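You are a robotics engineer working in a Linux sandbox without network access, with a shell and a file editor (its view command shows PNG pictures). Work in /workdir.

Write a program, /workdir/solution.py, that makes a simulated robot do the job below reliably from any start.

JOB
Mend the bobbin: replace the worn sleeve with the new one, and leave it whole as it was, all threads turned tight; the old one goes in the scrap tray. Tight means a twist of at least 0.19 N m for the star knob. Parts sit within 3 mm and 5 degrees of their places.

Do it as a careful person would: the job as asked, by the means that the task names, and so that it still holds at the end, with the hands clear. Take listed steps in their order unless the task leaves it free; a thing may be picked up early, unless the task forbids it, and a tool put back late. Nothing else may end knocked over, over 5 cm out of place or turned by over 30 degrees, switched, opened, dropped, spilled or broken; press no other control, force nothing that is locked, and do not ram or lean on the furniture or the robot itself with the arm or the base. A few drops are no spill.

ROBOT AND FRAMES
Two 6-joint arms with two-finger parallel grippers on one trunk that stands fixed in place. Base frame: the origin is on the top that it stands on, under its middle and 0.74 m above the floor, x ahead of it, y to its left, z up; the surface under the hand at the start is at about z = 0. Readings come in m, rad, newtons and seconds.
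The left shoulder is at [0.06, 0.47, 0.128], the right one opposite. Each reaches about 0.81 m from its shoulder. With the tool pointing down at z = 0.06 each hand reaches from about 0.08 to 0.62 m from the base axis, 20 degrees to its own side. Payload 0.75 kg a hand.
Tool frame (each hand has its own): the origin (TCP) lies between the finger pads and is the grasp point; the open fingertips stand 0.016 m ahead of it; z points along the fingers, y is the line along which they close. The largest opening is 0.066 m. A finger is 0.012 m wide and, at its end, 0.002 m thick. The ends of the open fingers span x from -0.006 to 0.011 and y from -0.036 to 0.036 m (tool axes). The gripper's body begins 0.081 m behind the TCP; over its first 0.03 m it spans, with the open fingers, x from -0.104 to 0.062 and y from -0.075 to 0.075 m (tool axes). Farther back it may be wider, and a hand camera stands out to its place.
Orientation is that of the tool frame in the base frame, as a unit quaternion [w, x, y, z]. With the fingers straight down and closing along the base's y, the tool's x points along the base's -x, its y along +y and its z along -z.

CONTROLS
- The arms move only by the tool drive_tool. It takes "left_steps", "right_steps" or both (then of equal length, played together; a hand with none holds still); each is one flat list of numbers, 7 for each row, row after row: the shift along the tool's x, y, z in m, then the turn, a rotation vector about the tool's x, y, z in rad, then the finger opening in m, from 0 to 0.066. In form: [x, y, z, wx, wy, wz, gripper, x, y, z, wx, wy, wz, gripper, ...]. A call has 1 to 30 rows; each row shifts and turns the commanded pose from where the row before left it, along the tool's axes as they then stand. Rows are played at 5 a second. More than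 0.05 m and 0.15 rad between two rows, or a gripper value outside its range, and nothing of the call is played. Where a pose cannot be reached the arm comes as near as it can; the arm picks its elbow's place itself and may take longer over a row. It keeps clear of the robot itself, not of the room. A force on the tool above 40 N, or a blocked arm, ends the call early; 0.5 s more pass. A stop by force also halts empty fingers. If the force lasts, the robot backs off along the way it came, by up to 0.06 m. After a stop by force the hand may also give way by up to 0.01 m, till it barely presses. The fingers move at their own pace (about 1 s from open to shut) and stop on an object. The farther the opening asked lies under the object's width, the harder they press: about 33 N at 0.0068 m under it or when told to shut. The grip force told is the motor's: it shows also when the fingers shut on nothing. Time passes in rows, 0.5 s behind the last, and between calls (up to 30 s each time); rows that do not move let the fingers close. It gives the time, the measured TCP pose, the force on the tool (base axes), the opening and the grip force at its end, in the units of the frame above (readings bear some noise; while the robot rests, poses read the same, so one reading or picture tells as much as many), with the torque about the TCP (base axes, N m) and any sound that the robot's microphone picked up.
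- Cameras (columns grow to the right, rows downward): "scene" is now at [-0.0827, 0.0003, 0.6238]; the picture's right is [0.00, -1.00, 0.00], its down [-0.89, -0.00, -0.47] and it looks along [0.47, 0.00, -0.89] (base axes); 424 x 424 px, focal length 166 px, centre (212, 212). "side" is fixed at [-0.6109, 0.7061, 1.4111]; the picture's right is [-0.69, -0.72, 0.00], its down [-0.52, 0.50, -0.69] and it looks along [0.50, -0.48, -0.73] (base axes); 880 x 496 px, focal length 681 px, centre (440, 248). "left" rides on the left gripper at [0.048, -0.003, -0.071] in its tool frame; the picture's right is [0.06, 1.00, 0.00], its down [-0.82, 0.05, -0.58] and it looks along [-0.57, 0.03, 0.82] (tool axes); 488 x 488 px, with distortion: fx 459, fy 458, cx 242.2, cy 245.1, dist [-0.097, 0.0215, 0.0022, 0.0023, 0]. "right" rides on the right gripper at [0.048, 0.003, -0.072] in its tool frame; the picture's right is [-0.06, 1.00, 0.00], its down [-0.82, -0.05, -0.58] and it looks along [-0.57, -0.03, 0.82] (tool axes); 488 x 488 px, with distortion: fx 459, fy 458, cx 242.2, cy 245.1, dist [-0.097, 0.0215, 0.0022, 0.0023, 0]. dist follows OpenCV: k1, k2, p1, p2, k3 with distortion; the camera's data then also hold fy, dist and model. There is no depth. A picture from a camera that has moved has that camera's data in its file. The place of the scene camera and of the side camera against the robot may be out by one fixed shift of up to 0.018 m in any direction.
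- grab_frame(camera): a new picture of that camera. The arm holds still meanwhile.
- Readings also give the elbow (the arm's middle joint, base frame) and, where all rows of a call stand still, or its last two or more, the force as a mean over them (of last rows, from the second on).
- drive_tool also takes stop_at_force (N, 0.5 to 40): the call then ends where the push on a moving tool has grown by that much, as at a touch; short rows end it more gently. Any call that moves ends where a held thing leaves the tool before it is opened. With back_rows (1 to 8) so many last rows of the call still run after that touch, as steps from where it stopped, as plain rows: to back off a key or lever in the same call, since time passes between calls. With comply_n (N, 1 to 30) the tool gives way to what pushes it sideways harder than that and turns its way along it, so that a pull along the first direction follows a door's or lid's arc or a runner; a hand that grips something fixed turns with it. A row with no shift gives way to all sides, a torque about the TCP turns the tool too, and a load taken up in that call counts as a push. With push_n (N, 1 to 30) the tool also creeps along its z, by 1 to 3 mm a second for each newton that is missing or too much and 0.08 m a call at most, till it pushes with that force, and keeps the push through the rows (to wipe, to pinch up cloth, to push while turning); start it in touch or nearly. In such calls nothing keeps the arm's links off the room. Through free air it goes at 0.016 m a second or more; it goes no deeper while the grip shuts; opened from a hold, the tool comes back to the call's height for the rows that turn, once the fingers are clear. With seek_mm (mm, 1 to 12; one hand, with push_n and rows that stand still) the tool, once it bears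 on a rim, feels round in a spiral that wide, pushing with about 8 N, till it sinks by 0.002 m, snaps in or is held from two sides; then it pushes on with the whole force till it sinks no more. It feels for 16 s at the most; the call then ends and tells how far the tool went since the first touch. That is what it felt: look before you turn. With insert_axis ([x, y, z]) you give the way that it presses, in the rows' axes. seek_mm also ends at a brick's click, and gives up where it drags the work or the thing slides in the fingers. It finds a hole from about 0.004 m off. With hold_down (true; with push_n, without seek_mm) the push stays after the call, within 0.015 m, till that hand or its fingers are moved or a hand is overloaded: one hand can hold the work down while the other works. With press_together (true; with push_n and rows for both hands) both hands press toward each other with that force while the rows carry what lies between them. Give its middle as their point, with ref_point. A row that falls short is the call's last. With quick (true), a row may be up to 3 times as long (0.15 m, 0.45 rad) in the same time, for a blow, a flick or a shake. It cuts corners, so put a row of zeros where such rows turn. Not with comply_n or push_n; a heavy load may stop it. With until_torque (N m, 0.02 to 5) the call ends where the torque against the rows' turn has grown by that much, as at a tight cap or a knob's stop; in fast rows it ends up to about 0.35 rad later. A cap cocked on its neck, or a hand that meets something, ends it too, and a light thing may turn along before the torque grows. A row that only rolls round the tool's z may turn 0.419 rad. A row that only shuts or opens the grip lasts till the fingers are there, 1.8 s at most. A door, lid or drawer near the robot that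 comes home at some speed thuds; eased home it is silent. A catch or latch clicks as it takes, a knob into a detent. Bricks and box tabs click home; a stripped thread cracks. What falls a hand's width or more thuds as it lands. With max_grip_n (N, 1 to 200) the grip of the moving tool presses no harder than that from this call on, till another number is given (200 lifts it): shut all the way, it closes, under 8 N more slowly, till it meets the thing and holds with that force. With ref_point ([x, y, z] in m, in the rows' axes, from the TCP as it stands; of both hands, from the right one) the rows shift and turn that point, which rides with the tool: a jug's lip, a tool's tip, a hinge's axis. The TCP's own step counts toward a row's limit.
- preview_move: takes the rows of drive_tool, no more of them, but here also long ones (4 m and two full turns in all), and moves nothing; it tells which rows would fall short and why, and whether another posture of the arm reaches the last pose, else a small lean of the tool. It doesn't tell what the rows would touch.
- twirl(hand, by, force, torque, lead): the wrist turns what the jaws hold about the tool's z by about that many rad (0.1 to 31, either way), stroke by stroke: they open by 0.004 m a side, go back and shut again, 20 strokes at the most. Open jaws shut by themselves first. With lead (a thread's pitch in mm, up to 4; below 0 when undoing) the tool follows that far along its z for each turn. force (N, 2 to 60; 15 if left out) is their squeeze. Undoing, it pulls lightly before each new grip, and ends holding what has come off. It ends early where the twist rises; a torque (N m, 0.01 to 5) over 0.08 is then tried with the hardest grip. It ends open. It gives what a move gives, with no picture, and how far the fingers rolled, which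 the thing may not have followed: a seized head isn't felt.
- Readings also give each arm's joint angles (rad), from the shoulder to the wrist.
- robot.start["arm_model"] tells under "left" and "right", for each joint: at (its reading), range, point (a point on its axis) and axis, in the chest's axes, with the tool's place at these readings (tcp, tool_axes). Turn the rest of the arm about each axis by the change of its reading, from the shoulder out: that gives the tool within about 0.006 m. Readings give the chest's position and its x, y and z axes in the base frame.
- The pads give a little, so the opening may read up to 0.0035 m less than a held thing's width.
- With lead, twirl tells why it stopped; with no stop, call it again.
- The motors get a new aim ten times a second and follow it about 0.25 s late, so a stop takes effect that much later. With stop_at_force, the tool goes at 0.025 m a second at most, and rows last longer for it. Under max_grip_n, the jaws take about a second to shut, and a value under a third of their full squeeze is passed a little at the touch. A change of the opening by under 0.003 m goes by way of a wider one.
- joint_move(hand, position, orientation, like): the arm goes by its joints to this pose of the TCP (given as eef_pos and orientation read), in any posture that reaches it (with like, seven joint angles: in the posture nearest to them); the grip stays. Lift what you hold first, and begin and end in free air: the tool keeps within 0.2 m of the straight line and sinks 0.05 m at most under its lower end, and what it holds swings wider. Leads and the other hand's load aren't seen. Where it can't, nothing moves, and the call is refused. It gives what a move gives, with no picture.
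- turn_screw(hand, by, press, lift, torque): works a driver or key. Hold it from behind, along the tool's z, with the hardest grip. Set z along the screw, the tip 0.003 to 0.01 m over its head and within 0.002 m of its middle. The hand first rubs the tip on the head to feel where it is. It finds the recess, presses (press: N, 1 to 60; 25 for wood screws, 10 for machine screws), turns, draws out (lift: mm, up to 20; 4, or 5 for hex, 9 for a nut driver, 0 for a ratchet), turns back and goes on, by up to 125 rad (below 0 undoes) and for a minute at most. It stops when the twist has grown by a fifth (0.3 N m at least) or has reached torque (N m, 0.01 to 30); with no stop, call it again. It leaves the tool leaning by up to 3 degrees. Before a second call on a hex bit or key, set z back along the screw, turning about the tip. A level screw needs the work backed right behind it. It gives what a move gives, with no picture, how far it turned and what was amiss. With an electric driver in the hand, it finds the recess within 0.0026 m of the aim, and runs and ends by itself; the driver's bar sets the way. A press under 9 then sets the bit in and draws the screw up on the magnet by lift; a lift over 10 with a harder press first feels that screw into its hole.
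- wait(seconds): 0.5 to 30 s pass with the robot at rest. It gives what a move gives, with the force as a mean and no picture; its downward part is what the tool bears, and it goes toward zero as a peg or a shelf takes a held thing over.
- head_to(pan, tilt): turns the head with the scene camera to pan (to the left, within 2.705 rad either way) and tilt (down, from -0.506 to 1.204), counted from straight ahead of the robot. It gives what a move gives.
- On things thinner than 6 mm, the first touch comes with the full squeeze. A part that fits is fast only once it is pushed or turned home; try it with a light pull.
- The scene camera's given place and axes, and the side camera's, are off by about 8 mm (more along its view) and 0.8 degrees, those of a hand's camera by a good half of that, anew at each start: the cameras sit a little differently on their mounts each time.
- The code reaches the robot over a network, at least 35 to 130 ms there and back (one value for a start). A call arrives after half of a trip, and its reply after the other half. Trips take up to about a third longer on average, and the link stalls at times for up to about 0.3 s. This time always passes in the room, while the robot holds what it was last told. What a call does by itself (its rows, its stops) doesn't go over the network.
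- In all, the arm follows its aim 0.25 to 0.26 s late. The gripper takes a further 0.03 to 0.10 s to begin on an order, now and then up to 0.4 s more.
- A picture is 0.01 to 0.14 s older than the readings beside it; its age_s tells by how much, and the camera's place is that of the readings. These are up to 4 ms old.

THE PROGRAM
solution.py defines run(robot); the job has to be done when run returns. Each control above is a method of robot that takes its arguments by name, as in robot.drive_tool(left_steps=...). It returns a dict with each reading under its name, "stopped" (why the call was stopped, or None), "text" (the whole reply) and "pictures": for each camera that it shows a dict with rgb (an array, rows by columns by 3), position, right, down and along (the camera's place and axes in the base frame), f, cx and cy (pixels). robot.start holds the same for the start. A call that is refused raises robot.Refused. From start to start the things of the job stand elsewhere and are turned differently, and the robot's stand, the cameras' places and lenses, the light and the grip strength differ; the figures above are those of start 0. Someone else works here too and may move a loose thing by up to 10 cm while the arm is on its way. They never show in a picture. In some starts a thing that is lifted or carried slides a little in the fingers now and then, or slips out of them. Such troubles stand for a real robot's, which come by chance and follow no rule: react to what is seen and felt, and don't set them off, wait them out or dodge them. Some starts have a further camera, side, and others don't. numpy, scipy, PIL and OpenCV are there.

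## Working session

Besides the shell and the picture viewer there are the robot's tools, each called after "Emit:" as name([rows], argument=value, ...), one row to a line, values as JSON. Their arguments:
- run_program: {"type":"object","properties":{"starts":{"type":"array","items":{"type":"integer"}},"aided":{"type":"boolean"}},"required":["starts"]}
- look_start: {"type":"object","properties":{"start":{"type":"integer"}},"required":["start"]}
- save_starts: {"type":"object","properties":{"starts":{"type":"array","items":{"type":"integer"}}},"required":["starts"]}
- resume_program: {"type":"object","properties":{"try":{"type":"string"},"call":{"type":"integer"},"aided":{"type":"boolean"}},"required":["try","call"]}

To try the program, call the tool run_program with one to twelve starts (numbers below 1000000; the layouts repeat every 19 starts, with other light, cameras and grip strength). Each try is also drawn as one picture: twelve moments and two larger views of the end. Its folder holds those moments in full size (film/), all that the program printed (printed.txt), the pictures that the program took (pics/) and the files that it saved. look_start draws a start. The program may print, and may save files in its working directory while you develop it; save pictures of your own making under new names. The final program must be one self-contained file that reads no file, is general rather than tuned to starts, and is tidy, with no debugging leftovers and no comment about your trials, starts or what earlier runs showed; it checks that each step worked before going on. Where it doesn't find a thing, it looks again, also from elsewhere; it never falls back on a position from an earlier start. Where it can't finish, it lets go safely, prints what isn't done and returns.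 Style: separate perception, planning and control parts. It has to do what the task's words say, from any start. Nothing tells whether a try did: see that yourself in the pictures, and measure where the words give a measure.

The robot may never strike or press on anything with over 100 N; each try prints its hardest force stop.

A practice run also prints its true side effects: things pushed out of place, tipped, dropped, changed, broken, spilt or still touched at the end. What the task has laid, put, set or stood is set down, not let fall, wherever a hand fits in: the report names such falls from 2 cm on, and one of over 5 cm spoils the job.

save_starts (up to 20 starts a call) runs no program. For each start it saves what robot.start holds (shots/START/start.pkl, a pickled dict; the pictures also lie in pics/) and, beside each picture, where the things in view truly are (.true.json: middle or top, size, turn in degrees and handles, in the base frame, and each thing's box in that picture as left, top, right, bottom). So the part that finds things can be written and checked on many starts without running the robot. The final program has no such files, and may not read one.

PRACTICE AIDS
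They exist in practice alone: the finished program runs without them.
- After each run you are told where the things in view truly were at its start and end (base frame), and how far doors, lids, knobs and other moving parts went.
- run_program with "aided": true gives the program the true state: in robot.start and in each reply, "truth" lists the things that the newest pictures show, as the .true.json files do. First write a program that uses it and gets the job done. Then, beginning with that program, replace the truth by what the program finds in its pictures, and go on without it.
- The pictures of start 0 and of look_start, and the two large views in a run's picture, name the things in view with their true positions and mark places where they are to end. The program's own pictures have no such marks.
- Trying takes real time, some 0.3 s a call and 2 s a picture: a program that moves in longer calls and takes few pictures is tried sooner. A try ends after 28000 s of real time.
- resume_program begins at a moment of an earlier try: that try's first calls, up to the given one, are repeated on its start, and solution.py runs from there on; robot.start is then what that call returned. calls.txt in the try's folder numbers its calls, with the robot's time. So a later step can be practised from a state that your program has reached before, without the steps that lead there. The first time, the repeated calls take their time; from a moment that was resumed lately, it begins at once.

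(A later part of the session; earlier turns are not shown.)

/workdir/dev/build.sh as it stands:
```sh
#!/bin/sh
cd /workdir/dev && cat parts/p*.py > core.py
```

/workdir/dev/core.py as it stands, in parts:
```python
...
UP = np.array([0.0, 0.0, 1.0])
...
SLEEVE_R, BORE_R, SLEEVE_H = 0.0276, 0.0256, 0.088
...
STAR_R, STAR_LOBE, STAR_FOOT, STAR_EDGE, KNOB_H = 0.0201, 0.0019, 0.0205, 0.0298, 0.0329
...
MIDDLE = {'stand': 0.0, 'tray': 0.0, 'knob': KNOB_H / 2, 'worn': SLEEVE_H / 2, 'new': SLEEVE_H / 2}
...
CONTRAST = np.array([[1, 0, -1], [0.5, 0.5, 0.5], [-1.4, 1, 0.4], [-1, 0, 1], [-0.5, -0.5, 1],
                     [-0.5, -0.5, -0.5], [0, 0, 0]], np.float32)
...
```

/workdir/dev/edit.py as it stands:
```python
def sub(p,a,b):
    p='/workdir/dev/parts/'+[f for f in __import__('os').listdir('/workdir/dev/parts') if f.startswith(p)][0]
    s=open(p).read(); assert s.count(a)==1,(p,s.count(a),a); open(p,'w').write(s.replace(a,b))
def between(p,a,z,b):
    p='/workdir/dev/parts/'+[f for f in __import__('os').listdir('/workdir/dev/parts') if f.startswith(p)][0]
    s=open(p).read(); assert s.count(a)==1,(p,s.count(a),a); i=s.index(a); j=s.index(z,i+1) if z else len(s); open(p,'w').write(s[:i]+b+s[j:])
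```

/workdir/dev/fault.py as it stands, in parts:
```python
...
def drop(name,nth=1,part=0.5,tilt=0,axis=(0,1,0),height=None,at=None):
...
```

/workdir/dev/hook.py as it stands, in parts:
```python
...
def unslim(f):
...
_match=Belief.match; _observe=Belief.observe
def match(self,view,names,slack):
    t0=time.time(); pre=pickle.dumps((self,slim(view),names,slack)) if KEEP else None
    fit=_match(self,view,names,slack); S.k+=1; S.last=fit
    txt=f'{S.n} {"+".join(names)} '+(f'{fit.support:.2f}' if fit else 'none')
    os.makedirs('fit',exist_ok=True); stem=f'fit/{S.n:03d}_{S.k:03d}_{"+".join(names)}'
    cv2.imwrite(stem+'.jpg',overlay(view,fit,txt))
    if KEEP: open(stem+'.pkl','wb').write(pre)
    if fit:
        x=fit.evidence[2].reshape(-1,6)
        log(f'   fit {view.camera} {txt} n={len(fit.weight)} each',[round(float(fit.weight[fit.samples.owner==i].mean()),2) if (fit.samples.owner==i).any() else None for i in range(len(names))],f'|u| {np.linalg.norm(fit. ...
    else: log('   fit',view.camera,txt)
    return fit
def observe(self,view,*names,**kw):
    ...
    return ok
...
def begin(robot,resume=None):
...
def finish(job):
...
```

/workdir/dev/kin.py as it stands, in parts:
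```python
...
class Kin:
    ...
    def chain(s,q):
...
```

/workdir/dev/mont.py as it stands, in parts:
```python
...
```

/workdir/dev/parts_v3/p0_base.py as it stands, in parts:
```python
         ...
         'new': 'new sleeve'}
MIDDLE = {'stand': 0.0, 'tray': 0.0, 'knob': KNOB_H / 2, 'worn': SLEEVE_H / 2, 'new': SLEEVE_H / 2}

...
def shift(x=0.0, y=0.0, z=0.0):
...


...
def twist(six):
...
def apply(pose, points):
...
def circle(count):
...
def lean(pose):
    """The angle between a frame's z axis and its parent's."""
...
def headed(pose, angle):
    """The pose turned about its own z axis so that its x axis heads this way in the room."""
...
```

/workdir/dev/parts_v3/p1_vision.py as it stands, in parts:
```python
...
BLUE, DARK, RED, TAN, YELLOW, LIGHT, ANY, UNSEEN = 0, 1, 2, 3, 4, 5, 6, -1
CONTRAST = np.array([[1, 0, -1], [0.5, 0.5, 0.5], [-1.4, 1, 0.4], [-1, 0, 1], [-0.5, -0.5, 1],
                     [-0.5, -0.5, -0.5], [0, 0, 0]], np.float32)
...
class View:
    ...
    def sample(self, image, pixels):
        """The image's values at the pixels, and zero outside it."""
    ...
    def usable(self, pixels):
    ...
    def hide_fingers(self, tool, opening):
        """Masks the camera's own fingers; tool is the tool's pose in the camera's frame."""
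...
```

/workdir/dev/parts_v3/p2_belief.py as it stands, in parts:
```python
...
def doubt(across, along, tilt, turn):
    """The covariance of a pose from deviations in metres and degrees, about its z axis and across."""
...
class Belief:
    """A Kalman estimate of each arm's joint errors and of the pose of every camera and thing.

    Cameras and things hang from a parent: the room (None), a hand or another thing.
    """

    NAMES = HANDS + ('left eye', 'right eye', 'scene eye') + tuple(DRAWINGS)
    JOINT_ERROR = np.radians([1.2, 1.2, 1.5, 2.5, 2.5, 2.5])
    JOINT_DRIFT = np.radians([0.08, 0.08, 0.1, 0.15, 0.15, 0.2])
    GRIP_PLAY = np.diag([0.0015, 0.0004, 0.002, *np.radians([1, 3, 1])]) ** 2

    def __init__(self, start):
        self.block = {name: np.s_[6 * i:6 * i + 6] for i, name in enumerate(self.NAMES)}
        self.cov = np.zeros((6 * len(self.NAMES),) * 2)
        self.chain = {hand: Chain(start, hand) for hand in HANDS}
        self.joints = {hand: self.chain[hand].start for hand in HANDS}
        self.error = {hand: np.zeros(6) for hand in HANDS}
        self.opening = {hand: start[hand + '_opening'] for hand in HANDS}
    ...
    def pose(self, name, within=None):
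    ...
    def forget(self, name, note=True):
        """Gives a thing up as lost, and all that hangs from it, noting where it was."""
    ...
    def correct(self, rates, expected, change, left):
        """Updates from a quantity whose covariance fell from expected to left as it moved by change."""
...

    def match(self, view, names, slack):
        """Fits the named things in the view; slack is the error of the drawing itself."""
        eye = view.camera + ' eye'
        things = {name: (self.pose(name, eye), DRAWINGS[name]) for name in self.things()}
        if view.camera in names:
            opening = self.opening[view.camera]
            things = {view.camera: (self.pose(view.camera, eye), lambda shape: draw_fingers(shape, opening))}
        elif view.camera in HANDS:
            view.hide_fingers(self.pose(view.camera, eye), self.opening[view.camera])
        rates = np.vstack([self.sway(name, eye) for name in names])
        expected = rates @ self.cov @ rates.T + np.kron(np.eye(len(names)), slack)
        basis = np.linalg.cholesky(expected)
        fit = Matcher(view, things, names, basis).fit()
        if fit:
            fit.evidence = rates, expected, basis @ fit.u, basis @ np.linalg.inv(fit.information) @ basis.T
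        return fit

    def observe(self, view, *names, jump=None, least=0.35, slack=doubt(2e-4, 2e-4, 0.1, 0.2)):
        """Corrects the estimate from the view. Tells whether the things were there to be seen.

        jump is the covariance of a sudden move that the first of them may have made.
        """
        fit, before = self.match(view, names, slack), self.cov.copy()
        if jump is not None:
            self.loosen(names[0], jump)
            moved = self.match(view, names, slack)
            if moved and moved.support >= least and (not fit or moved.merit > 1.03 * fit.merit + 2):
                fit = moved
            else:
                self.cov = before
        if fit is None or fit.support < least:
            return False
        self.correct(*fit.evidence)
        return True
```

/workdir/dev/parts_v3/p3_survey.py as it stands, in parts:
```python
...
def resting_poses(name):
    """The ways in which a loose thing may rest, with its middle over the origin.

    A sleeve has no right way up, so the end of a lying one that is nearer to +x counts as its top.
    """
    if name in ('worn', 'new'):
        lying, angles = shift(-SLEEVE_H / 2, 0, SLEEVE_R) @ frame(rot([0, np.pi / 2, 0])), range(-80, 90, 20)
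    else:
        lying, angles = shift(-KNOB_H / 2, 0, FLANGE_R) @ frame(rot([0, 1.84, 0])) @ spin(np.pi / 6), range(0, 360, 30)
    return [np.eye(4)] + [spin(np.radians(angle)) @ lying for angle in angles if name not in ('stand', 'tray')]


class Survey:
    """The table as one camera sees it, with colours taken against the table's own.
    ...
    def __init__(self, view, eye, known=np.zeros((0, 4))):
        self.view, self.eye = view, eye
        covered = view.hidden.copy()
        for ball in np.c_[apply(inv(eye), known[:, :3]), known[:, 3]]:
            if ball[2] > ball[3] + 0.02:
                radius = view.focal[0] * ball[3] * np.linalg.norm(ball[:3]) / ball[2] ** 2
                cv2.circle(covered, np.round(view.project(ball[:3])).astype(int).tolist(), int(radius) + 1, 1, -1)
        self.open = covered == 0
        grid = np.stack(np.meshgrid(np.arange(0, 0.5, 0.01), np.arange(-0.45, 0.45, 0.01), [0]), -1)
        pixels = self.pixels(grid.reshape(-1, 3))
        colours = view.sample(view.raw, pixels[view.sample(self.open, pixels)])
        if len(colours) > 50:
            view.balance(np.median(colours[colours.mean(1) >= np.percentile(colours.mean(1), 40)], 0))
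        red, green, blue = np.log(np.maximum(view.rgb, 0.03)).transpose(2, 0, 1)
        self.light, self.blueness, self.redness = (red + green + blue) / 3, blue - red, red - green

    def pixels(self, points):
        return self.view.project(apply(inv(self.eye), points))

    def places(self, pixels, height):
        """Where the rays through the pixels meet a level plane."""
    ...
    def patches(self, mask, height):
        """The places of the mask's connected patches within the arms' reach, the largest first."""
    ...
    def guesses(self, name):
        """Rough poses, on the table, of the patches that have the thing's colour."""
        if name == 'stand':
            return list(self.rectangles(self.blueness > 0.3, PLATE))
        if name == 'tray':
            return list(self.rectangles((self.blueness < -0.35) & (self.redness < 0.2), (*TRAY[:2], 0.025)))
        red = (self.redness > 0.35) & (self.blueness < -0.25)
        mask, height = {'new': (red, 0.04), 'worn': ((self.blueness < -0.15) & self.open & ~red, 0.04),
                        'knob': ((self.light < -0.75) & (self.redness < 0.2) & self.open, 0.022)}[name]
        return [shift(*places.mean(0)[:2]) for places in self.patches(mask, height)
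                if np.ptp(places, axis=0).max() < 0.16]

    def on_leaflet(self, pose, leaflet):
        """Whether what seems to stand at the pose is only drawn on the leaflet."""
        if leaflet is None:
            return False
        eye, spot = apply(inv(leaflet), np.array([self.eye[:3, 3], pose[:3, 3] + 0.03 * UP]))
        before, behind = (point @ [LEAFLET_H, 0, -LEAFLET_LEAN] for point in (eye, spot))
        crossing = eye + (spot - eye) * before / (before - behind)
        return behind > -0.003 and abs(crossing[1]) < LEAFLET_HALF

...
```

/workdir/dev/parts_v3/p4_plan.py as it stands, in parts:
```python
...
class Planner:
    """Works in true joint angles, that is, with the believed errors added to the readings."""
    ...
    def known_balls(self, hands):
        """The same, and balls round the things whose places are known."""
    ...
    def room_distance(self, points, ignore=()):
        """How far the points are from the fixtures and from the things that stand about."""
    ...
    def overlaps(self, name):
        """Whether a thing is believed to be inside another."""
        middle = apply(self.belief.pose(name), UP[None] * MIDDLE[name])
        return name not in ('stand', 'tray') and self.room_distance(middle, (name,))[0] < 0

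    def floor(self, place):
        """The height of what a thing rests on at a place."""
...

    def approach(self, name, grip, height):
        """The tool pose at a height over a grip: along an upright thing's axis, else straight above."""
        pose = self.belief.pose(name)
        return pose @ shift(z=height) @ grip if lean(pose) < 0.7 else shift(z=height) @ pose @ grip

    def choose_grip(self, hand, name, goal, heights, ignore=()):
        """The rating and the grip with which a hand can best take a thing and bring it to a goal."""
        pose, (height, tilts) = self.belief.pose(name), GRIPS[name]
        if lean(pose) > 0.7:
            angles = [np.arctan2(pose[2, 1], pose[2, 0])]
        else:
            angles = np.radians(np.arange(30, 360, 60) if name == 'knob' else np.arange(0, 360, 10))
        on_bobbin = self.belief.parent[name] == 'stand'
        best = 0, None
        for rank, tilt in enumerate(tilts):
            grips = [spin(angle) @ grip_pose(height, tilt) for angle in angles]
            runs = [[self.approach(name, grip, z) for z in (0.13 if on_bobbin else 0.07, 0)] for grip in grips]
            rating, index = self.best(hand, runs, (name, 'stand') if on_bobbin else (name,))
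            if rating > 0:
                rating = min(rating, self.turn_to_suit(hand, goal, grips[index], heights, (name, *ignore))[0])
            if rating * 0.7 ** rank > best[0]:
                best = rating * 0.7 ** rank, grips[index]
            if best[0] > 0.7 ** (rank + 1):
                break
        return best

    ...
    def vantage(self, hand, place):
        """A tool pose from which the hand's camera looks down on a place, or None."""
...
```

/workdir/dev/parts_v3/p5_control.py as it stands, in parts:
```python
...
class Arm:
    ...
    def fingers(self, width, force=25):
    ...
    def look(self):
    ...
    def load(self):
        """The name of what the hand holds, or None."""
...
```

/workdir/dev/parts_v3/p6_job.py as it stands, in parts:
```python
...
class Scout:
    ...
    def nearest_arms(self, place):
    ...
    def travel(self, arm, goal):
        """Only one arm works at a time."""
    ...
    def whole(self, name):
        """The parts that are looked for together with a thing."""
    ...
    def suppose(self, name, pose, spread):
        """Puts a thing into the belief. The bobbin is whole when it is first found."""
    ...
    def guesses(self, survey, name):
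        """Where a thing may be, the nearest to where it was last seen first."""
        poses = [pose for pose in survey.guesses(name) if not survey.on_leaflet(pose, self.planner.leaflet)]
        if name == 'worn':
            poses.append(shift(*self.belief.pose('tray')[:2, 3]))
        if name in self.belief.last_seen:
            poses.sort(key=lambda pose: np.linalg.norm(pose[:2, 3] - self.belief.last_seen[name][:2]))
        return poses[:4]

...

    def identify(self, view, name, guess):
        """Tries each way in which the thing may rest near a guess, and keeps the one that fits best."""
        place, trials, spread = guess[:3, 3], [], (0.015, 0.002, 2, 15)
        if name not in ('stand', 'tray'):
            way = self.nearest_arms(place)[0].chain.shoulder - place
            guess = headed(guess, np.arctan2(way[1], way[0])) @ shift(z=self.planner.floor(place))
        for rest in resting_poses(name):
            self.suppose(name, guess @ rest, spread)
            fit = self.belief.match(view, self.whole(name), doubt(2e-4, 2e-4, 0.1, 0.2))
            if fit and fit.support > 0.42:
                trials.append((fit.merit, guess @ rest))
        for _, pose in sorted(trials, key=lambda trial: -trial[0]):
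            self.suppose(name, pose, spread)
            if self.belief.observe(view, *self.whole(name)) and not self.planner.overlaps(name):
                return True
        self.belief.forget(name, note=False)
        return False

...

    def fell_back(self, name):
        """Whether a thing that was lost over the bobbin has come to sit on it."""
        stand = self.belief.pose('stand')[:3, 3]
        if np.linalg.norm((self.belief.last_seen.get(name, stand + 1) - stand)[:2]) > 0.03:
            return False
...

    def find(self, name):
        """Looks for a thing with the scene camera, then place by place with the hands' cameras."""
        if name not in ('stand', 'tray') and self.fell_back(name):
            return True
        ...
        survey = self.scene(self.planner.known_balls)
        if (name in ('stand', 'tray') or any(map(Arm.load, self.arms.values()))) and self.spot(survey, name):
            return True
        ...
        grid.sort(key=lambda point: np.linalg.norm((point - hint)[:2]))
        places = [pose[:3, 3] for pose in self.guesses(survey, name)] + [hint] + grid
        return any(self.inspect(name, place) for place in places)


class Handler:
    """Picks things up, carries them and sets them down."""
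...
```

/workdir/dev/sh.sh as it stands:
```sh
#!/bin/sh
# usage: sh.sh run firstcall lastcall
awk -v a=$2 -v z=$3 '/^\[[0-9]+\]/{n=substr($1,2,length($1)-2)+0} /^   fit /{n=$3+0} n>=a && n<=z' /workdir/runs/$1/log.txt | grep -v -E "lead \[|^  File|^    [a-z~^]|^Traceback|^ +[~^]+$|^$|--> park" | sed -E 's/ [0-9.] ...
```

```bash
cd /workdir; dev/sh.sh 028_start23 142 176 200 | grep -E "identify|inspect|fit |worn:|NOT|!!!|find|take" | head -120
```

```text
=== checkpoint 02_find_the_worn_sleeve at call 142 t=331.9
--> find worn
--> inspect worn 
--> identify worn [0.304 0.086 0. ]
 fit left 148 worn 0.12 n=144 each [0.12] |u| 1.4 [ 3.7 19.5 0.7][ 1.2 0.2 -0.2]
 fit left 148 worn 0.43 n=90 each [0.43] |u| 1.8 [ 0.7 24.3 -1.2][26.1 -0.4 0. ]
 fit left 148 worn 0.13 n=88 each [0.13] |u| 2.2 [ -0.2 29.7 -23.4][18.6 0.2 0.1]
 fit left 148 worn 0.08 n=88 each [0.08] |u| 1.7 [ -0.1 -10.6 -19.9][-15.3 0. -0. ]
 fit left 148 worn 0.10 n=88 each [0.1] |u| 1.2 [ 0.4 0.9 -17.6][-2.9 -0.5 -0. ]
 fit left 148 worn 0.13 n=88 each [0.13] |u| 2.0 [ 0.1 35.4 -10.2][13.8 -0.3 0.1]
 fit left 148 worn 0.03 n=88 each [0.03] |u| 0.3 [ 0.1 5.9 -0.3][ 2.4 -0.1 0. ]
 fit left 148 worn 0.05 n=88 each [0.05] |u| 0.4 [-0.1 -0.3 -3.1][ 3.4 0. -0. ]
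 fit left 148 worn 0.41 n=90 each [0.41] |u| 1.1 [ 0.7 -10.5 8.8][-13.7 -0. -0.1]
 fit left 148 worn 0.41 n=90 each [0.41] |u| 0.7 [0.7 2.1 7.3][ 6.2 -0. -0.1]
 fit left 148 worn 0.43 n=90 each [0.43] |u| 1.8 [ 0.7 24.3 -1.2][26.1 -0.4 0. ]
 worn: [0.2969 0.086 0.0274] tilt 89.63 yaw 29 | true [0.298, 0.084, 0.027] tilt 90 yaw -74.0
<-- identify = True
<-- inspect = True
<-- find = True
=== end 02_find_the_worn_sleeve cpu 3.5
--> take left worn [0. 0. 0.07]
 fit left 151 worn 0.28 n=38 each [0.28] |u| 0.6 [0.7 1.4 0.3][ 0.4 -0.3 0. ]
 fit left 151 worn 0.28 n=38 each [0.28] |u| 0.3 [0.5 1.4 0.7][ 0.3 -0.1 0. ]
 worn: [0.2969 0.086 0.0274] tilt 89.63 yaw 29 | true [0.298, 0.084, 0.027] tilt 90 yaw -74.0
 NOT SEEN
!!! Could not scrap the worn sleeve this time: the worn sleeve is not where it was
=== checkpoint 04_find_the_worn_sleeve at call 156 t=376.1
--> find worn
--> inspect worn 
--> identify worn [0.305 0.086 0. ]
 fit left 162 worn 0.12 n=144 each [0.12] |u| 1.4 [ 4.4 20.1 0.7][ 1.1 0.4 -0.2]
 fit left 162 worn 0.43 n=90 each [0.43] |u| 1.8 [ 0.7 24.8 -1.7][26. -0.4 0.1]
 fit left 162 worn 0.17 n=88 each [0.17] |u| 2.3 [ -0.3 25.9 -25. ][23. 0.2 0. ]
 fit left 162 worn 0.09 n=88 each [0.09] |u| 1.7 [ -0.1 -16.5 -16.5][-19. 0.1 -0.1]
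 fit left 162 worn 0.14 n=90 each [0.14] |u| 1.8 [ 0.2 16.5 -18.7][-5.1 -0.3 0.1]
 fit left 162 worn 0.08 n=88 each [0.08] |u| 1.6 [ 0.3 24.2 -12.5][15.7 -0.5 0.1]
 fit left 162 worn 0.03 n=88 each [0.03] |u| 0.2 [ 0.1 -0.5 -0.6][-2.7 -0.1 0. ]
 fit left 162 worn 0.10 n=88 each [0.1] |u| 2.1 [-0.2 -5.4 32.9][-2.5 -0.2 -0.1]
 fit left 162 worn 0.41 n=90 each [0.41] |u| 1.1 [ 0.5 -10.7 9.5][-13.8 0. -0.1]
 fit left 162 worn 0.41 n=90 each [0.41] |u| 0.7 [0.5 1.7 7.9][ 6.2 0.1 -0.1]
 fit left 162 worn 0.43 n=90 each [0.43] |u| 1.8 [ 0.7 24.8 -1.7][26. -0.4 0.1]
 worn: [0.2972 0.0855 0.0274] tilt 89.60 yaw 30 | true [0.298, 0.084, 0.027] tilt 90 yaw -74.0
<-- identify = True
<-- inspect = True
<-- find = True
=== end 04_find_the_worn_sleeve cpu 3.6
--> take left worn [0. 0. 0.07]
 fit left 165 worn 0.28 n=39 each [0.28] |u| 0.5 [0.6 1.5 0.1][ 0.4 -0.2 -0. ]
 fit left 165 worn 0.27 n=38 each [0.27] |u| 0.2 [0.3 1.6 0.8][ 0.3 -0.1 0. ]
 worn: [0.2972 0.0855 0.0274] tilt 89.60 yaw 30 | true [0.298, 0.084, 0.027] tilt 90 yaw -74.0
 NOT SEEN
!!! Could not scrap the worn sleeve this time: the worn sleeve is not where it was
=== checkpoint 06_find_the_worn_sleeve at call 170 t=422.0
--> find worn
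--> inspect worn 
--> identify worn [0.306 0.086 0. ]
 fit left 176 worn 0.13 n=144 each [0.13] |u| 1.4 [ 0.8 20.7 0.9][ 1.5 -0.2 -0.2]
 fit left 176 worn 0.42 n=90 each [0.42] |u| 1.8 [ 0.4 24.7 -2. ][25.9 -0.3 0.1]
 fit left 176 worn 0.17 n=88 each [0.17] |u| 2.3 [ -0. 25.8 -25.4][23.8 0. 0. ]
 fit left 176 worn 0.11 n=88 each [0.11] |u| 1.7 [ -0.2 -16.5 -16.7][-19. 0.2 -0.1]
 fit left 176 worn 0.10 n=88 each [0.1] |u| 1.2 [ 0.2 0.8 -17.5][-3.5 -0.4 0. ]
 fit left 176 worn 0.11 n=88 each [0.11] |u| 1.4 [ 0.2 16.2 -15. ][15.4 -0.3 0.1]
 fit left 176 worn 0.03 n=88 each [0.03] |u| 0.3 [-0. -1.2 -0.6][-4.1 0. 0. ]
 fit left 176 worn 0.11 n=88 each [0.11] |u| 2.3 [ -0.1 -10.6 34.8][-6.1 -0.3 -0.1]
 fit left 176 worn 0.41 n=90 each [0.41] |u| 1.1 [ 0.6 -10.6 9.7][-13.8 -0.1 -0.1]
 fit left 176 worn 0.41 n=90 each [0.41] |u| 0.7 [0.5 1.8 8.1][ 6.2 -0. -0.1]
<-- identify = False
--> identify worn [0.167 0.156 0. ]
 fit left 176 worn 0.04 n=44 each [0.04] |u| 0.2 [-1.9 0.7 -0.1][ 0.2 -0. 0. ]
 fit left 176 worn 0.12 n=79 each [0.12] |u| 0.3 [ 0.1 -1.4 4.4][-0.6 0. -0. ]
 fit left 176 worn 0.09 n=33 each [0.09] |u| 0.2 [ 0.2 -2.6 2.1][-1.5 -0.1 -0. ]
 fit left 176 worn 0.52 n=104 each [0.52] |u| 3.2 [ 1.7 -57.9 -17.9][-25.1 0.3 -0.5]
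 fit left 176 worn 0.52 n=104 each [0.52] |u| 2.9 [ 1.5 -33.3 -34. ][-5.1 0.4 -0.4]
 fit left 176 worn 0.52 n=104 each [0.52] |u| 3.0 [ 1.2 -4.8 -40.7][14.8 0.4 -0.2]
 fit left 176 worn 0.47 n=105 each [0.47] |u| 3.5 [ -0.7 23. -36.8][34. 2.8 0. ]
 fit left 176 worn 0.17 n=96 each [0.17] |u| 2.3 [ 0.4 -38.5 2.6][-32.1 -0.9 -0.2]
 fit left 176 worn 0.17 n=105 each [0.17] |u| 1.5 [ 1.3 -14.6 -10.7][-14.8 -1.6 -0. ]
 fit left 176 worn 0.19 n=93 each [0.19] |u| 1.4 [ 1. -7. -13.3][ 5.7 -1.4 -0. ]
 fit left 176 worn 0.52 n=104 each [0.52] |u| 2.9 [ 1.5 -33.3 -34. ][-5.1 0.4 -0.4]
 worn: [0.1928 0.1243 0.0313] tilt 89.96 yaw 91 | true [0.298, 0.084, 0.027] tilt 90 yaw -74.0
<-- identify = True
<-- inspect = True
<-- find = True
=== end 06_find_the_worn_sleeve cpu 5.6
--> take right new [0. 0. 0.07]
```

```bash
cd /workdir; ls runs/028_start23/fit/*.jpg | awk -F/ '{print $NF}' | awk -F_ '$1>=142 && $1<=177' | tr '\n' ' '
```

```text
148_035_worn.jpg 148_036_worn.jpg 148_037_worn.jpg 148_038_worn.jpg 148_039_worn.jpg 148_040_worn.jpg 148_041_worn.jpg 148_042_worn.jpg 148_043_worn.jpg 148_044_worn.jpg 148_045_worn.jpg 151_046_worn.jpg 151_047_worn.jpg 162_048_worn.jpg 162_049_worn.jpg 162_050_worn.jpg 162_051_worn.jpg 162_052_worn.jpg 162_053_worn.jpg 162_054_worn.jpg 162_055_worn.jpg 162_056_worn.jpg 162_057_worn.jpg 162_058_worn.jpg 165_059_worn.jpg 165_060_worn.jpg 176_061_worn.jpg 176_062_worn.jpg 176_063_worn.jpg 176_064_worn.jpg 176_065_worn.jpg 176_066_worn.jpg 176_067_worn.jpg 176_068_worn.jpg 176_069_worn.jpg 176_070_worn.jpg 176_071_worn.jpg 176_072_worn.jpg 176_073_worn.jpg 176_074_worn.jpg 176_075_worn.jpg 176_076_worn.jpg 176_077_worn.jpg 176_078_worn.jpg 176_079_worn.jpg 176_080_worn.jpg 176_081_worn.jpg 
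```

```bash
cd /workdir; f=runs/028_start23/fit; mkdir -p pics; python3 dev/mont.py pics/m.png 3 0.8 $f/148_045_worn.jpg $f/151_046_worn.jpg $f/176_081_worn.jpg; ls runs/028_start23/pics | head -30 | tr '\n' ' '
```

```text
131_right.json 131_right.png 137_left.json 137_left.png 141_left.json 141_left.png 143_left.json 143_left.png 146_left.json 146_left.png 148_left.json 148_left.png 151_left.json 151_left.png 153_left.json 153_left.png 155_left.json 155_left.png 157_left.json 157_left.png 159_left.json 159_left.png 162_left.json 162_left.png 163_scene.json 163_scene.png 170_left.json 170_left.png 179_scene.json 179_scene.png 
```

View /workdir/pics/m.png

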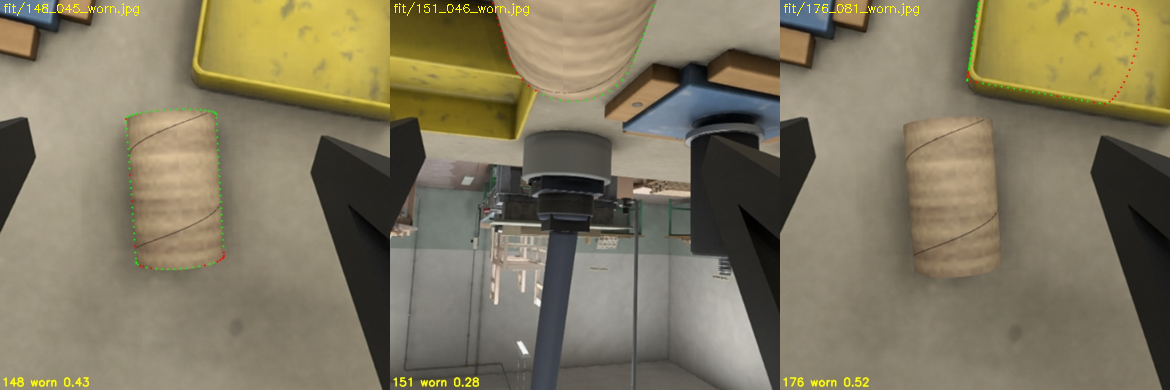

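```bash
cd /workdir/dev; export OMP_NUM_THREADS=1 OPENBLAS_NUM_THREADS=1; ls ../runs | wc -l; ls -d ../runs/*/fit | wc -l; cat > t_col.py <<'EOF'
import sys,glob,re
from hook import *
import hook
def inner(b,name,sv,pts):
    P=apply(b.pose(name),pts); px=sv.pixels(P); ok=sv.view.usable(px)
    if ok.sum()<5: return '   none   '
    return '(L %.2f rg %.2f gb %.2f)'%tuple(np.median(sv.view.sample(m,px)[ok]) for m in (sv.light,sv.redness,-sv.blueness-sv.redness))
for r in sorted(glob.glob('../runs/02[46]_*'))+['../runs/028_start23']:
    fs=sorted(glob.glob(r+'/fit/*_worn.pkl'))
    if not fs: continue
    for f in [fs[-1]] if '028' not in r else [r+'/fit/148_045_worn.pkl',r+'/fit/176_081_worn.pkl']:
        b,v,names,slack=unslim(f); eye=v.camera+' eye'
        fit=hook._match(b,v,names,slack); b.correct(*fit.evidence)
        pl=Planner(b); sv=Survey(v,b.pose(eye),pl.known_balls(()))
        ring=circle(24)*0.0266
        print(r[8:],'worn rim',inner(b,'worn',sv,ring+UP*0.088),'wall',inner(b,'worn',sv,ring+UP*0.05),'tray',inner(b,'tray',sv,circle(24)*[0.052,0.066,0]+UP*0.004),'sup %.2f'%fit.support,'neutral',np.median((v.raw/np.maximum(v.rgb,1e-3)).reshape(-1,3),0).round())
EOF
python3 t_col.py
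```

```text
56
41
024_start11 worn rim (L -0.21 rg 0.12 gb 0.15) wall (L -1.54 rg 0.21 gb 0.29) tray (L -0.37 rg 0.05 gb 0.43) sup 0.83 neutral [209. 195. 169.]
024_start13 worn rim (L -0.20 rg 0.12 gb 0.16) wall (L -1.60 rg 0.20 gb 0.27) tray (L -0.45 rg 0.05 gb 0.48) sup 0.84 neutral [188. 178. 155.]
024_start14 worn rim (L -0.20 rg 0.12 gb 0.15) wall (L -1.35 rg 0.18 gb 0.21) tray (L -0.48 rg 0.06 gb 0.49) sup 0.87 neutral [242. 229. 209.]
024_start15 worn rim (L -0.10 rg 0.12 gb 0.13) wall (L -1.39 rg 0.20 gb 0.26) tray (L -0.34 rg 0.06 gb 0.44) sup 0.83 neutral [178. 166. 140.]
024_start16 worn rim (L -0.12 rg 0.12 gb 0.15) wall (L -1.47 rg 0.19 gb 0.31) tray (L -0.31 rg 0.05 gb 0.42) sup 0.76 neutral [149. 144. 130.]
024_start17 worn rim (L -0.07 rg 0.11 gb 0.13) wall (L -1.41 rg 0.21 gb 0.25) tray (L -0.36 rg 0.04 gb 0.45) sup 0.84 neutral [148. 140. 127.]
024_start18 worn rim (L -0.27 rg 0.13 gb 0.14) wall (L -1.49 rg 0.21 gb 0.29) tray (L -0.50 rg 0.05 gb 0.43) sup 0.83 neutral [154. 144. 133.]
024_start19 worn rim (L -0.11 rg 0.13 gb 0.13) wall (L -1.51 rg 0.20 gb 0.28) tray (L -0.32 rg 0.04 gb 0.41) sup 0.83 neutral [125. 129. 119.]
024_start20 worn rim (L -0.18 rg 0.13 gb 0.16) wall (L -1.63 rg 0.22 gb 0.33) tray (L -0.43 rg 0.07 gb 0.53) sup 0.90 neutral [156. 148. 134.]
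024_start21 worn rim (L -0.17 rg 0.12 gb 0.15) wall (L -1.48 rg 0.21 gb 0.32) tray (L -0.40 rg 0.05 gb 0.45) sup 0.80 neutral [209. 191. 161.]
026_start22 worn rim (L -0.06 rg 0.12 gb 0.14) wall (L -1.38 rg 0.23 gb 0.32) tray (L -0.32 rg 0.07 gb 0.48) sup 0.83 neutral [128. 120. 104.]
026_start23 worn rim (L -0.18 rg 0.12 gb 0.15) wall (L -1.62 rg 0.20 gb 0.32) tray (L -0.45 rg 0.05 gb 0.54) sup 0.89 neutral [160. 150. 128.]
026_start24 worn rim (L -0.16 rg 0.12 gb 0.15) wall (L -1.41 rg 0.22 gb 0.30) tray (L -0.42 rg 0.08 gb 0.58) sup 0.83 neutral [200. 180. 152.]
026_start25 worn rim (L -0.14 rg 0.12 gb 0.13) wall (L -1.47 rg 0.20 gb 0.27) tray (L -0.38 rg 0.06 gb 0.47) sup 0.83 neutral [168. 158. 135.]
026_start26 worn rim (L -0.10 rg 0.11 gb 0.14) wall (L -1.38 rg 0.19 gb 0.26) tray (L -0.36 rg 0.05 gb 0.44) sup 0.81 neutral [178. 169. 152.]
026_start27 worn rim (L -0.13 rg 0.12 gb 0.13) wall (L -1.44 rg 0.22 gb 0.28) tray (L -0.44 rg 0.08 gb 0.67) sup 0.89 neutral [164. 148. 120.]
028_start23 worn rim (L -0.17 rg 0.10 gb 0.09) wall (L -0.04 rg 0.08 gb 0.09) tray (L -0.06 rg 0.05 gb 0.61) sup 0.43 neutral [156. 147. 126.]
028_start23 worn rim (L 0.05 rg 0.04 gb 0.63) wall (L 0.04 rg 0.04 gb 0.62) tray (L -0.14 rg 0.05 gb 0.56) sup 0.52 neutral [143. 134. 113.]
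```

```bash
cd /workdir; ls runs/026_start22/fit/16[0-3]*new.jpg | tail -1; ls runs/027_start23/fit/25[0-3]*knob.jpg | tail -1;  ls runs/028_start23/fit/20[0-9]*new.jpg | tr '\n' ' '; python3 dev/mont.py pics/m.png 3 0.8 $(ls runs/026_start22/fit/16[0-3]*new.jpg | tail -1) $(ls runs/027_start23/fit/25[0-3]*knob.jpg | tail -1) $(ls runs/028_start23/fit/204*new.jpg | tail -1) $(ls runs/028_start23/fit/20[5-9]*new.jpg | head -1) $(ls runs/028_start23/fit/21[0-9]*new.jpg | head -1) $(ls runs/026_start23/fit/*_worn.jpg | tail -1)
```

```text
runs/026_start22/fit/163_116_new.jpg
runs/027_start23/fit/253_166_knob.jpg
runs/028_start23/fit/204_092_new.jpg runs/028_start23/fit/204_093_new.jpg runs/028_start23/fit/204_094_new.jpg runs/028_start23/fit/204_095_new.jpg runs/028_start23/fit/204_096_new.jpg runs/028_start23/fit/204_097_new.jpg runs/028_start23/fit/204_098_new.jpg runs/028_start23/fit/204_099_new.jpg runs/028_start23/fit/204_100_new.jpg runs/028_start23/fit/204_101_new.jpg runs/028_start23/fit/204_102_new.jpg runs/028_start23/fit/207_103_new.jpg runs/028_start23/fit/207_104_new.jpg 
```

View /workdir/pics/m.png

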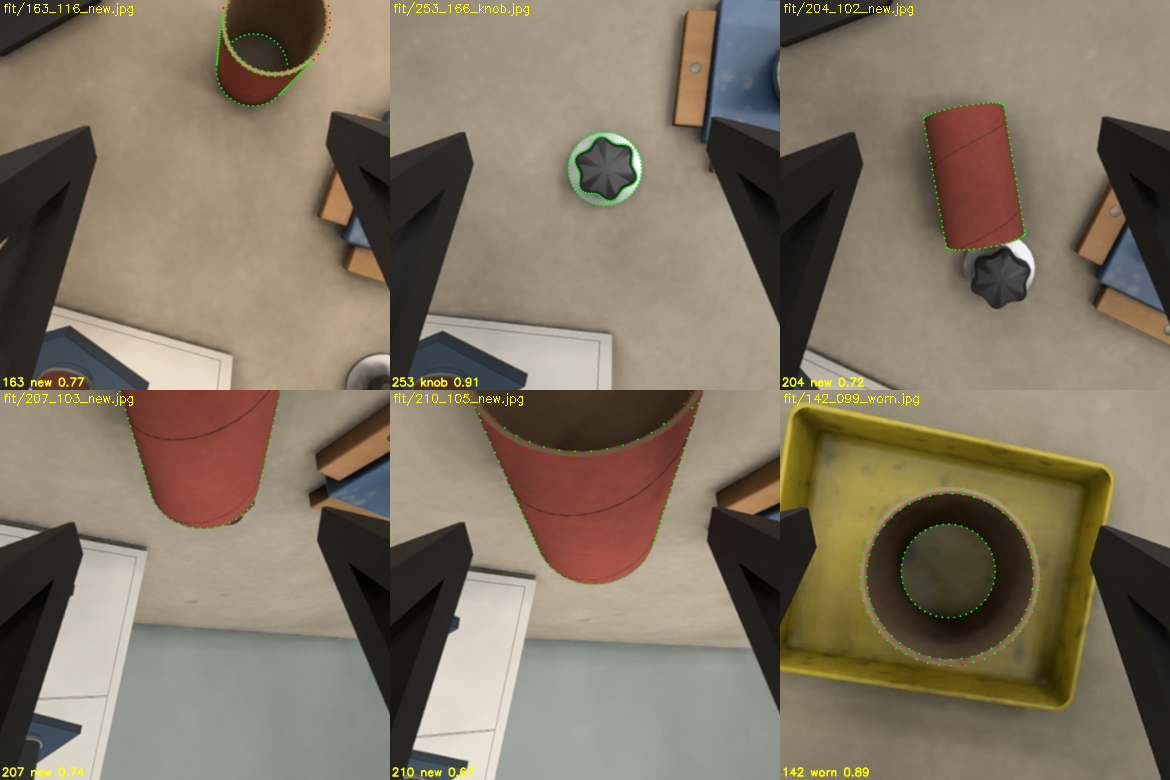

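```bash
cd /workdir/dev; cat > /tmp/e2.py <<'EOF'
import sys; sys.path.insert(0,'/workdir/dev')
from edit import *
sub('p1',"[-1.4, 1, 0.4], [-1, 0, 1], [-0.5, -0.5, 1],","[-1.4, 1, 0.4], [-1.6, 0.2, 1.4], [-0.5, -0.5, 1],")
sub('p3','''        self.light, self.blueness, self.redness = (red + green + blue) / 3, blue - red, red - green
''','''        self.light, self.blueness, self.redness = (red + green + blue) / 3, blue - red, red - green
        self.red = (self.redness > 0.35) & (self.blueness < -0.25)
        self.brown = (self.blueness < -0.13) & (self.redness > -0.27 * self.blueness) & ~self.red
        self.dark = (self.light < -0.75) & (self.redness < 0.2)
''')
between('p3',"        red = (self.redness > 0.35) & (self.blueness < -0.25)\n        mask, height","    def on_leaflet(",'''        mask = {'new': self.red, 'worn': self.brown & self.open, 'knob': self.dark & self.open}[name]
        return [shift(*places.mean(0)[:2]) for places in self.patches(mask, MIDDLE[name])
                if np.ptp(places, axis=0).max() < 0.16]

    def shows(self, name, pose):
        """Whether a small part's colour is where it should be. Both sleeves are brown inside."""
        mask = {'new': self.red | self.brown, 'worn': self.brown, 'knob': self.dark}[name]
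        girth = circle(24) * (STAR_R / 2 if name == 'knob' else BORE_R) + UP * 1.4 * MIDDLE[name]
        return self.view.sample(mask, self.pixels(apply(pose, girth))).mean() > 0.3

''')
between('p4','    def approach(self, name, grip, height):','    def choose_grip(','''    def approach(self, name, grip, distance):
        """The tool pose at a distance from a grip: along an upright thing's axis, else along the fingers."""
        pose = self.belief.pose(name)
        return pose @ shift(z=distance) @ grip if lean(pose) < 0.7 else pose @ grip @ shift(z=-distance)

''')
sub('p4',"return name not in ('stand', 'tray') and self.room_distance(middle, (name,))[0] < 0","return self.room_distance(middle, (name,))[0] < 0")
sub('p6','''        if name == 'worn':
            poses.append(shift(*self.belief.pose('tray')[:2, 3]))
''','')
between('p6','    def identify(self, view, name, guess):','    def fell_back(','''    def identify(self, survey, name, guess):
        """Tries each way in which the thing may rest near a guess, and keeps the best fit that makes sense."""
        place, trials, spread = guess[:3, 3], [], (0.015, 0.002, 2, 15)
        if name in SMALL_PARTS:
            way = self.nearest_arms(place)[0].chain.shoulder - place
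            guess = headed(guess, np.arctan2(way[1], way[0])) @ shift(z=self.planner.floor(place))
        for rest in resting_poses(name):
            self.suppose(name, guess @ rest, spread)
            fit = self.belief.match(survey.view, self.whole(name))
            if fit and fit.support > 0.42:
                self.belief.local[name] = guess @ rest @ twist(fit.twists[:6])
                if name not in SMALL_PARTS or (survey.shows(name, self.belief.pose(name))
                                               and not self.planner.overlaps(name)):
                    trials.append((fit.merit, self.belief.pose(name)))
        if trials:
            self.suppose(name, max(trials, key=lambda trial: trial[0])[1], spread)
            if self.belief.observe(survey.view, *self.whole(name)):
                return True
        self.belief.forget(name, note=False)
        return False

    def inspect(self, name, place):
        """Looks down on a place with a free hand's camera. Tells whether the thing was found."""
        for arm in self.nearest_arms(place):
            pose = None if arm.load() else self.planner.vantage(arm.hand, place)
            if pose is not None:
                self.travel(arm, pose)
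                view, eye = arm.look(), arm.hand + ' eye'
                view.hide_fingers(self.belief.pose(arm.hand, eye), self.belief.opening[arm.hand])
                survey = Survey(view, self.belief.pose(eye), self.planner.known_balls(()))
                guesses = self.guesses(survey, name) + [shift(*place[:2])] * (name in SMALL_PARTS)
                return any(self.identify(survey, name, guess) for guess in guesses)
        return False

''')
sub('p6',"if name not in ('stand', 'tray') and self.fell_back(name):","if name in SMALL_PARTS and self.fell_back(name):")
sub('p6',"if (name in ('stand', 'tray') or any(map","if (name not in SMALL_PARTS or any(map")
sub('p6','''        places = [pose[:3, 3] for pose in self.guesses(survey, name)] + [hint] + grid
        return any(self.inspect(name, place) for place in places)
''','''        places = [pose[:3, 3] for pose in self.guesses(survey, name)] + [hint]
        if name == 'worn':
            places.append(self.belief.pose('tray')[:3, 3])
        return any(self.inspect(name, place) for place in places + grid)
''')
sub('p3',"for angle in angles if name not in ('stand', 'tray')]","for angle in angles if name in SMALL_PARTS]")
sub('p0',"MIDDLE = {","SMALL_PARTS = ('knob', 'worn', 'new')\nMIDDLE = {")
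sub('p2',"    def match(self, view, names, slack):","    def match(self, view, names, slack=SLACK):")
sub('p2',"least=0.35, slack=doubt(2e-4, 2e-4, 0.1, 0.2)):","least=0.35, slack=SLACK):")
sub('p2',"    GRIP_PLAY = ","    SLACK = doubt(2e-4, 2e-4, 0.1, 0.2)\n    GRIP_PLAY = ")
sub('p2',"            fit.evidence = rates, expected, basis @ fit.u, basis","            fit.twists = basis @ fit.u\n            fit.evidence = rates, expected, fit.twists, basis")
EOF
python3 /tmp/e2.py && ./build.sh && sed -i 's/^def match(self,view,names,slack):/def match(self,view,names,slack=Belief.SLACK):/' hook.py && python3 -c "import hook" && cat > t_tan.py <<'EOF'
import glob,sys,hook,core
from hook import *
new=core.CONTRAST.copy(); old=new.copy(); old[3]=[-1,0,1]
out=[]
fs=[f for r in sorted(glob.glob('../runs/026_*')) for f in sorted(glob.glob(r+'/fit/*worn*.pkl'))[::9]]+['../runs/028_start23/fit/148_045_worn.pkl']
for f in fs:
    res=[]
    for C in (old,new):
        core.CONTRAST[:]=C; b,v,names,slack=unslim(f); fit=hook._match(b,v,names,slack)
        res.append(fit)
    if all(res): out.append((res[0].support,res[1].support,abs((res[0].twists-res[1].twists).reshape(-1,6)[:,:3]).max()*1e3))
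out=np.array(out); print(len(out),np.percentile(out,[0,10,50,90,100],axis=0).round(2),out[-1])
EOF
export OMP_NUM_THREADS=1 OPENBLAS_NUM_THREADS=1; python3 t_tan.py
```

```text
44 [[0.43 0.5  0.  ]
 [0.63 0.63 0.  ]
 [0.76 0.77 0.  ]
 [0.81 0.82 0.21]
 [0.85 0.86 0.48]] [0.4253 0.5447 0.1919]
```

```bash
cd /workdir; cat > solution.py <<'EOF'
import sys; sys.path.insert(0,'/workdir/dev')
from fault import *
def run(robot):
    job=begin(robot,'/workdir/runs/026_start23/ck_04_scrap_the_worn_sleeve.pkl')
    drop('worn',1,0.4,tilt=50,axis=(0,-1,0),height=0.075,at=(0.33,0.10))
    drop('new',1,0.2,tilt=45,axis=(1,-1,0),height=0.075,at=(0.22,-0.28))
    drop('knob',1,0.2,tilt=70,axis=(-1,-1,0),height=0.075,at=(0.30,-0.18))
    finish(job)
EOF
```

```text
(no output)
```

Emit:
resume_program(try="026_start23", call=103, aided=true)

```text
start 23: the program ran to its end; ended at 525 s after 138 calls; force stops 0; side effects: none; picture: runs/029_start23/film.png
truly, at the start (base frame, m): new sleeve middle [0.11, -0.242, 0.044], turned 4.0 degrees; star knob middle [0.165, -0.08, 0.135], turned -90.0 degrees; worn sleeve middle [0.165, -0.08, 0.074], turned -90.0 degrees; drum scrap top [0.165, 0.15, 0.004], turned -87.0 degrees; leaflet middle [0.462, -0.403, 0.133], turned -90.0 degrees; leaflet middle [0.409, 0.83, 0.133], turned -90.0 degrees; bobbin stand middle [0.165, -0.08, 0.067], turned -90.0 degrees
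truly, at the end (base frame, m): new sleeve middle [0.185, -0.299, 0.027], turned -56.0 degrees; star knob middle [0.241, -0.211, 0.016], turned -74.0 degrees; worn sleeve middle [0.169, 0.155, 0.048], turned 109.0 degrees; drum scrap top [0.165, 0.15, 0.004], turned -87.0 degrees; leaflet middle [0.462, -0.403, 0.133], turned -90.0 degrees
  step 01_scrap_the_worn_sleeve call 103 t=0
[call 138 t=324.9] Could not scrap the worn sleeve this time: forced drop
  step 02_find_the_worn_sleeve call 144 t=333.1
  step 03_scrap_the_worn_sleeve call 150 t=353.8
  step 04_fit_the_new_sleeve call 177 t=408.8
[call 196 t=458.3] Could not fit the new sleeve this time: forced drop
  step 05_find_the_new_sleeve call 202 t=467.0
  step 06_fit_the_new_sleeve call 207 t=481.3
[call 207 t=481.3] Could not fit the new sleeve this time: no hand reaches the new sleeve
  step 07_fit_the_new_sleeve call 211 t=488.5
[call 211 t=488.5] Could not fit the new sleeve this time: no hand reaches the new sleeve
  step 08_fit_the_new_sleeve call 215 t=492.6
[call 215 t=492.6] Could not fit the new sleeve this time: no hand reaches the new sleeve
  step 09_fit_the_new_sleeve call 220 t=498.1
[call 220 t=498.1] Could not fit the new sleeve this time: no hand reaches the new sleeve
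  step 10_fit_the_new_sleeve call 224 t=502.4
[call 224 t=502.4] Could not fit the new sleeve this time: no hand reaches the new sleeve
  step 11_fit_the_new_sleeve call 228 t=506.5
[call 228 t=506.5] Could not fit the new sleeve this time: no hand reaches the new sleeve
  step 12_fit_the_new_sleeve call 232 t=510.6
[call 232 t=510.6] Could not fit the new sleeve this time: no hand reaches the new sleeve
  step 13_fit_the_new_sleeve call 236 t=514.8
[call 236 t=514.8] Could not fit the new sleeve this time: no hand reaches the new sleeve
[call 241 t=525.1] END Not done: fit the new sleeve, put the star knob back, tighten the star knob.
```

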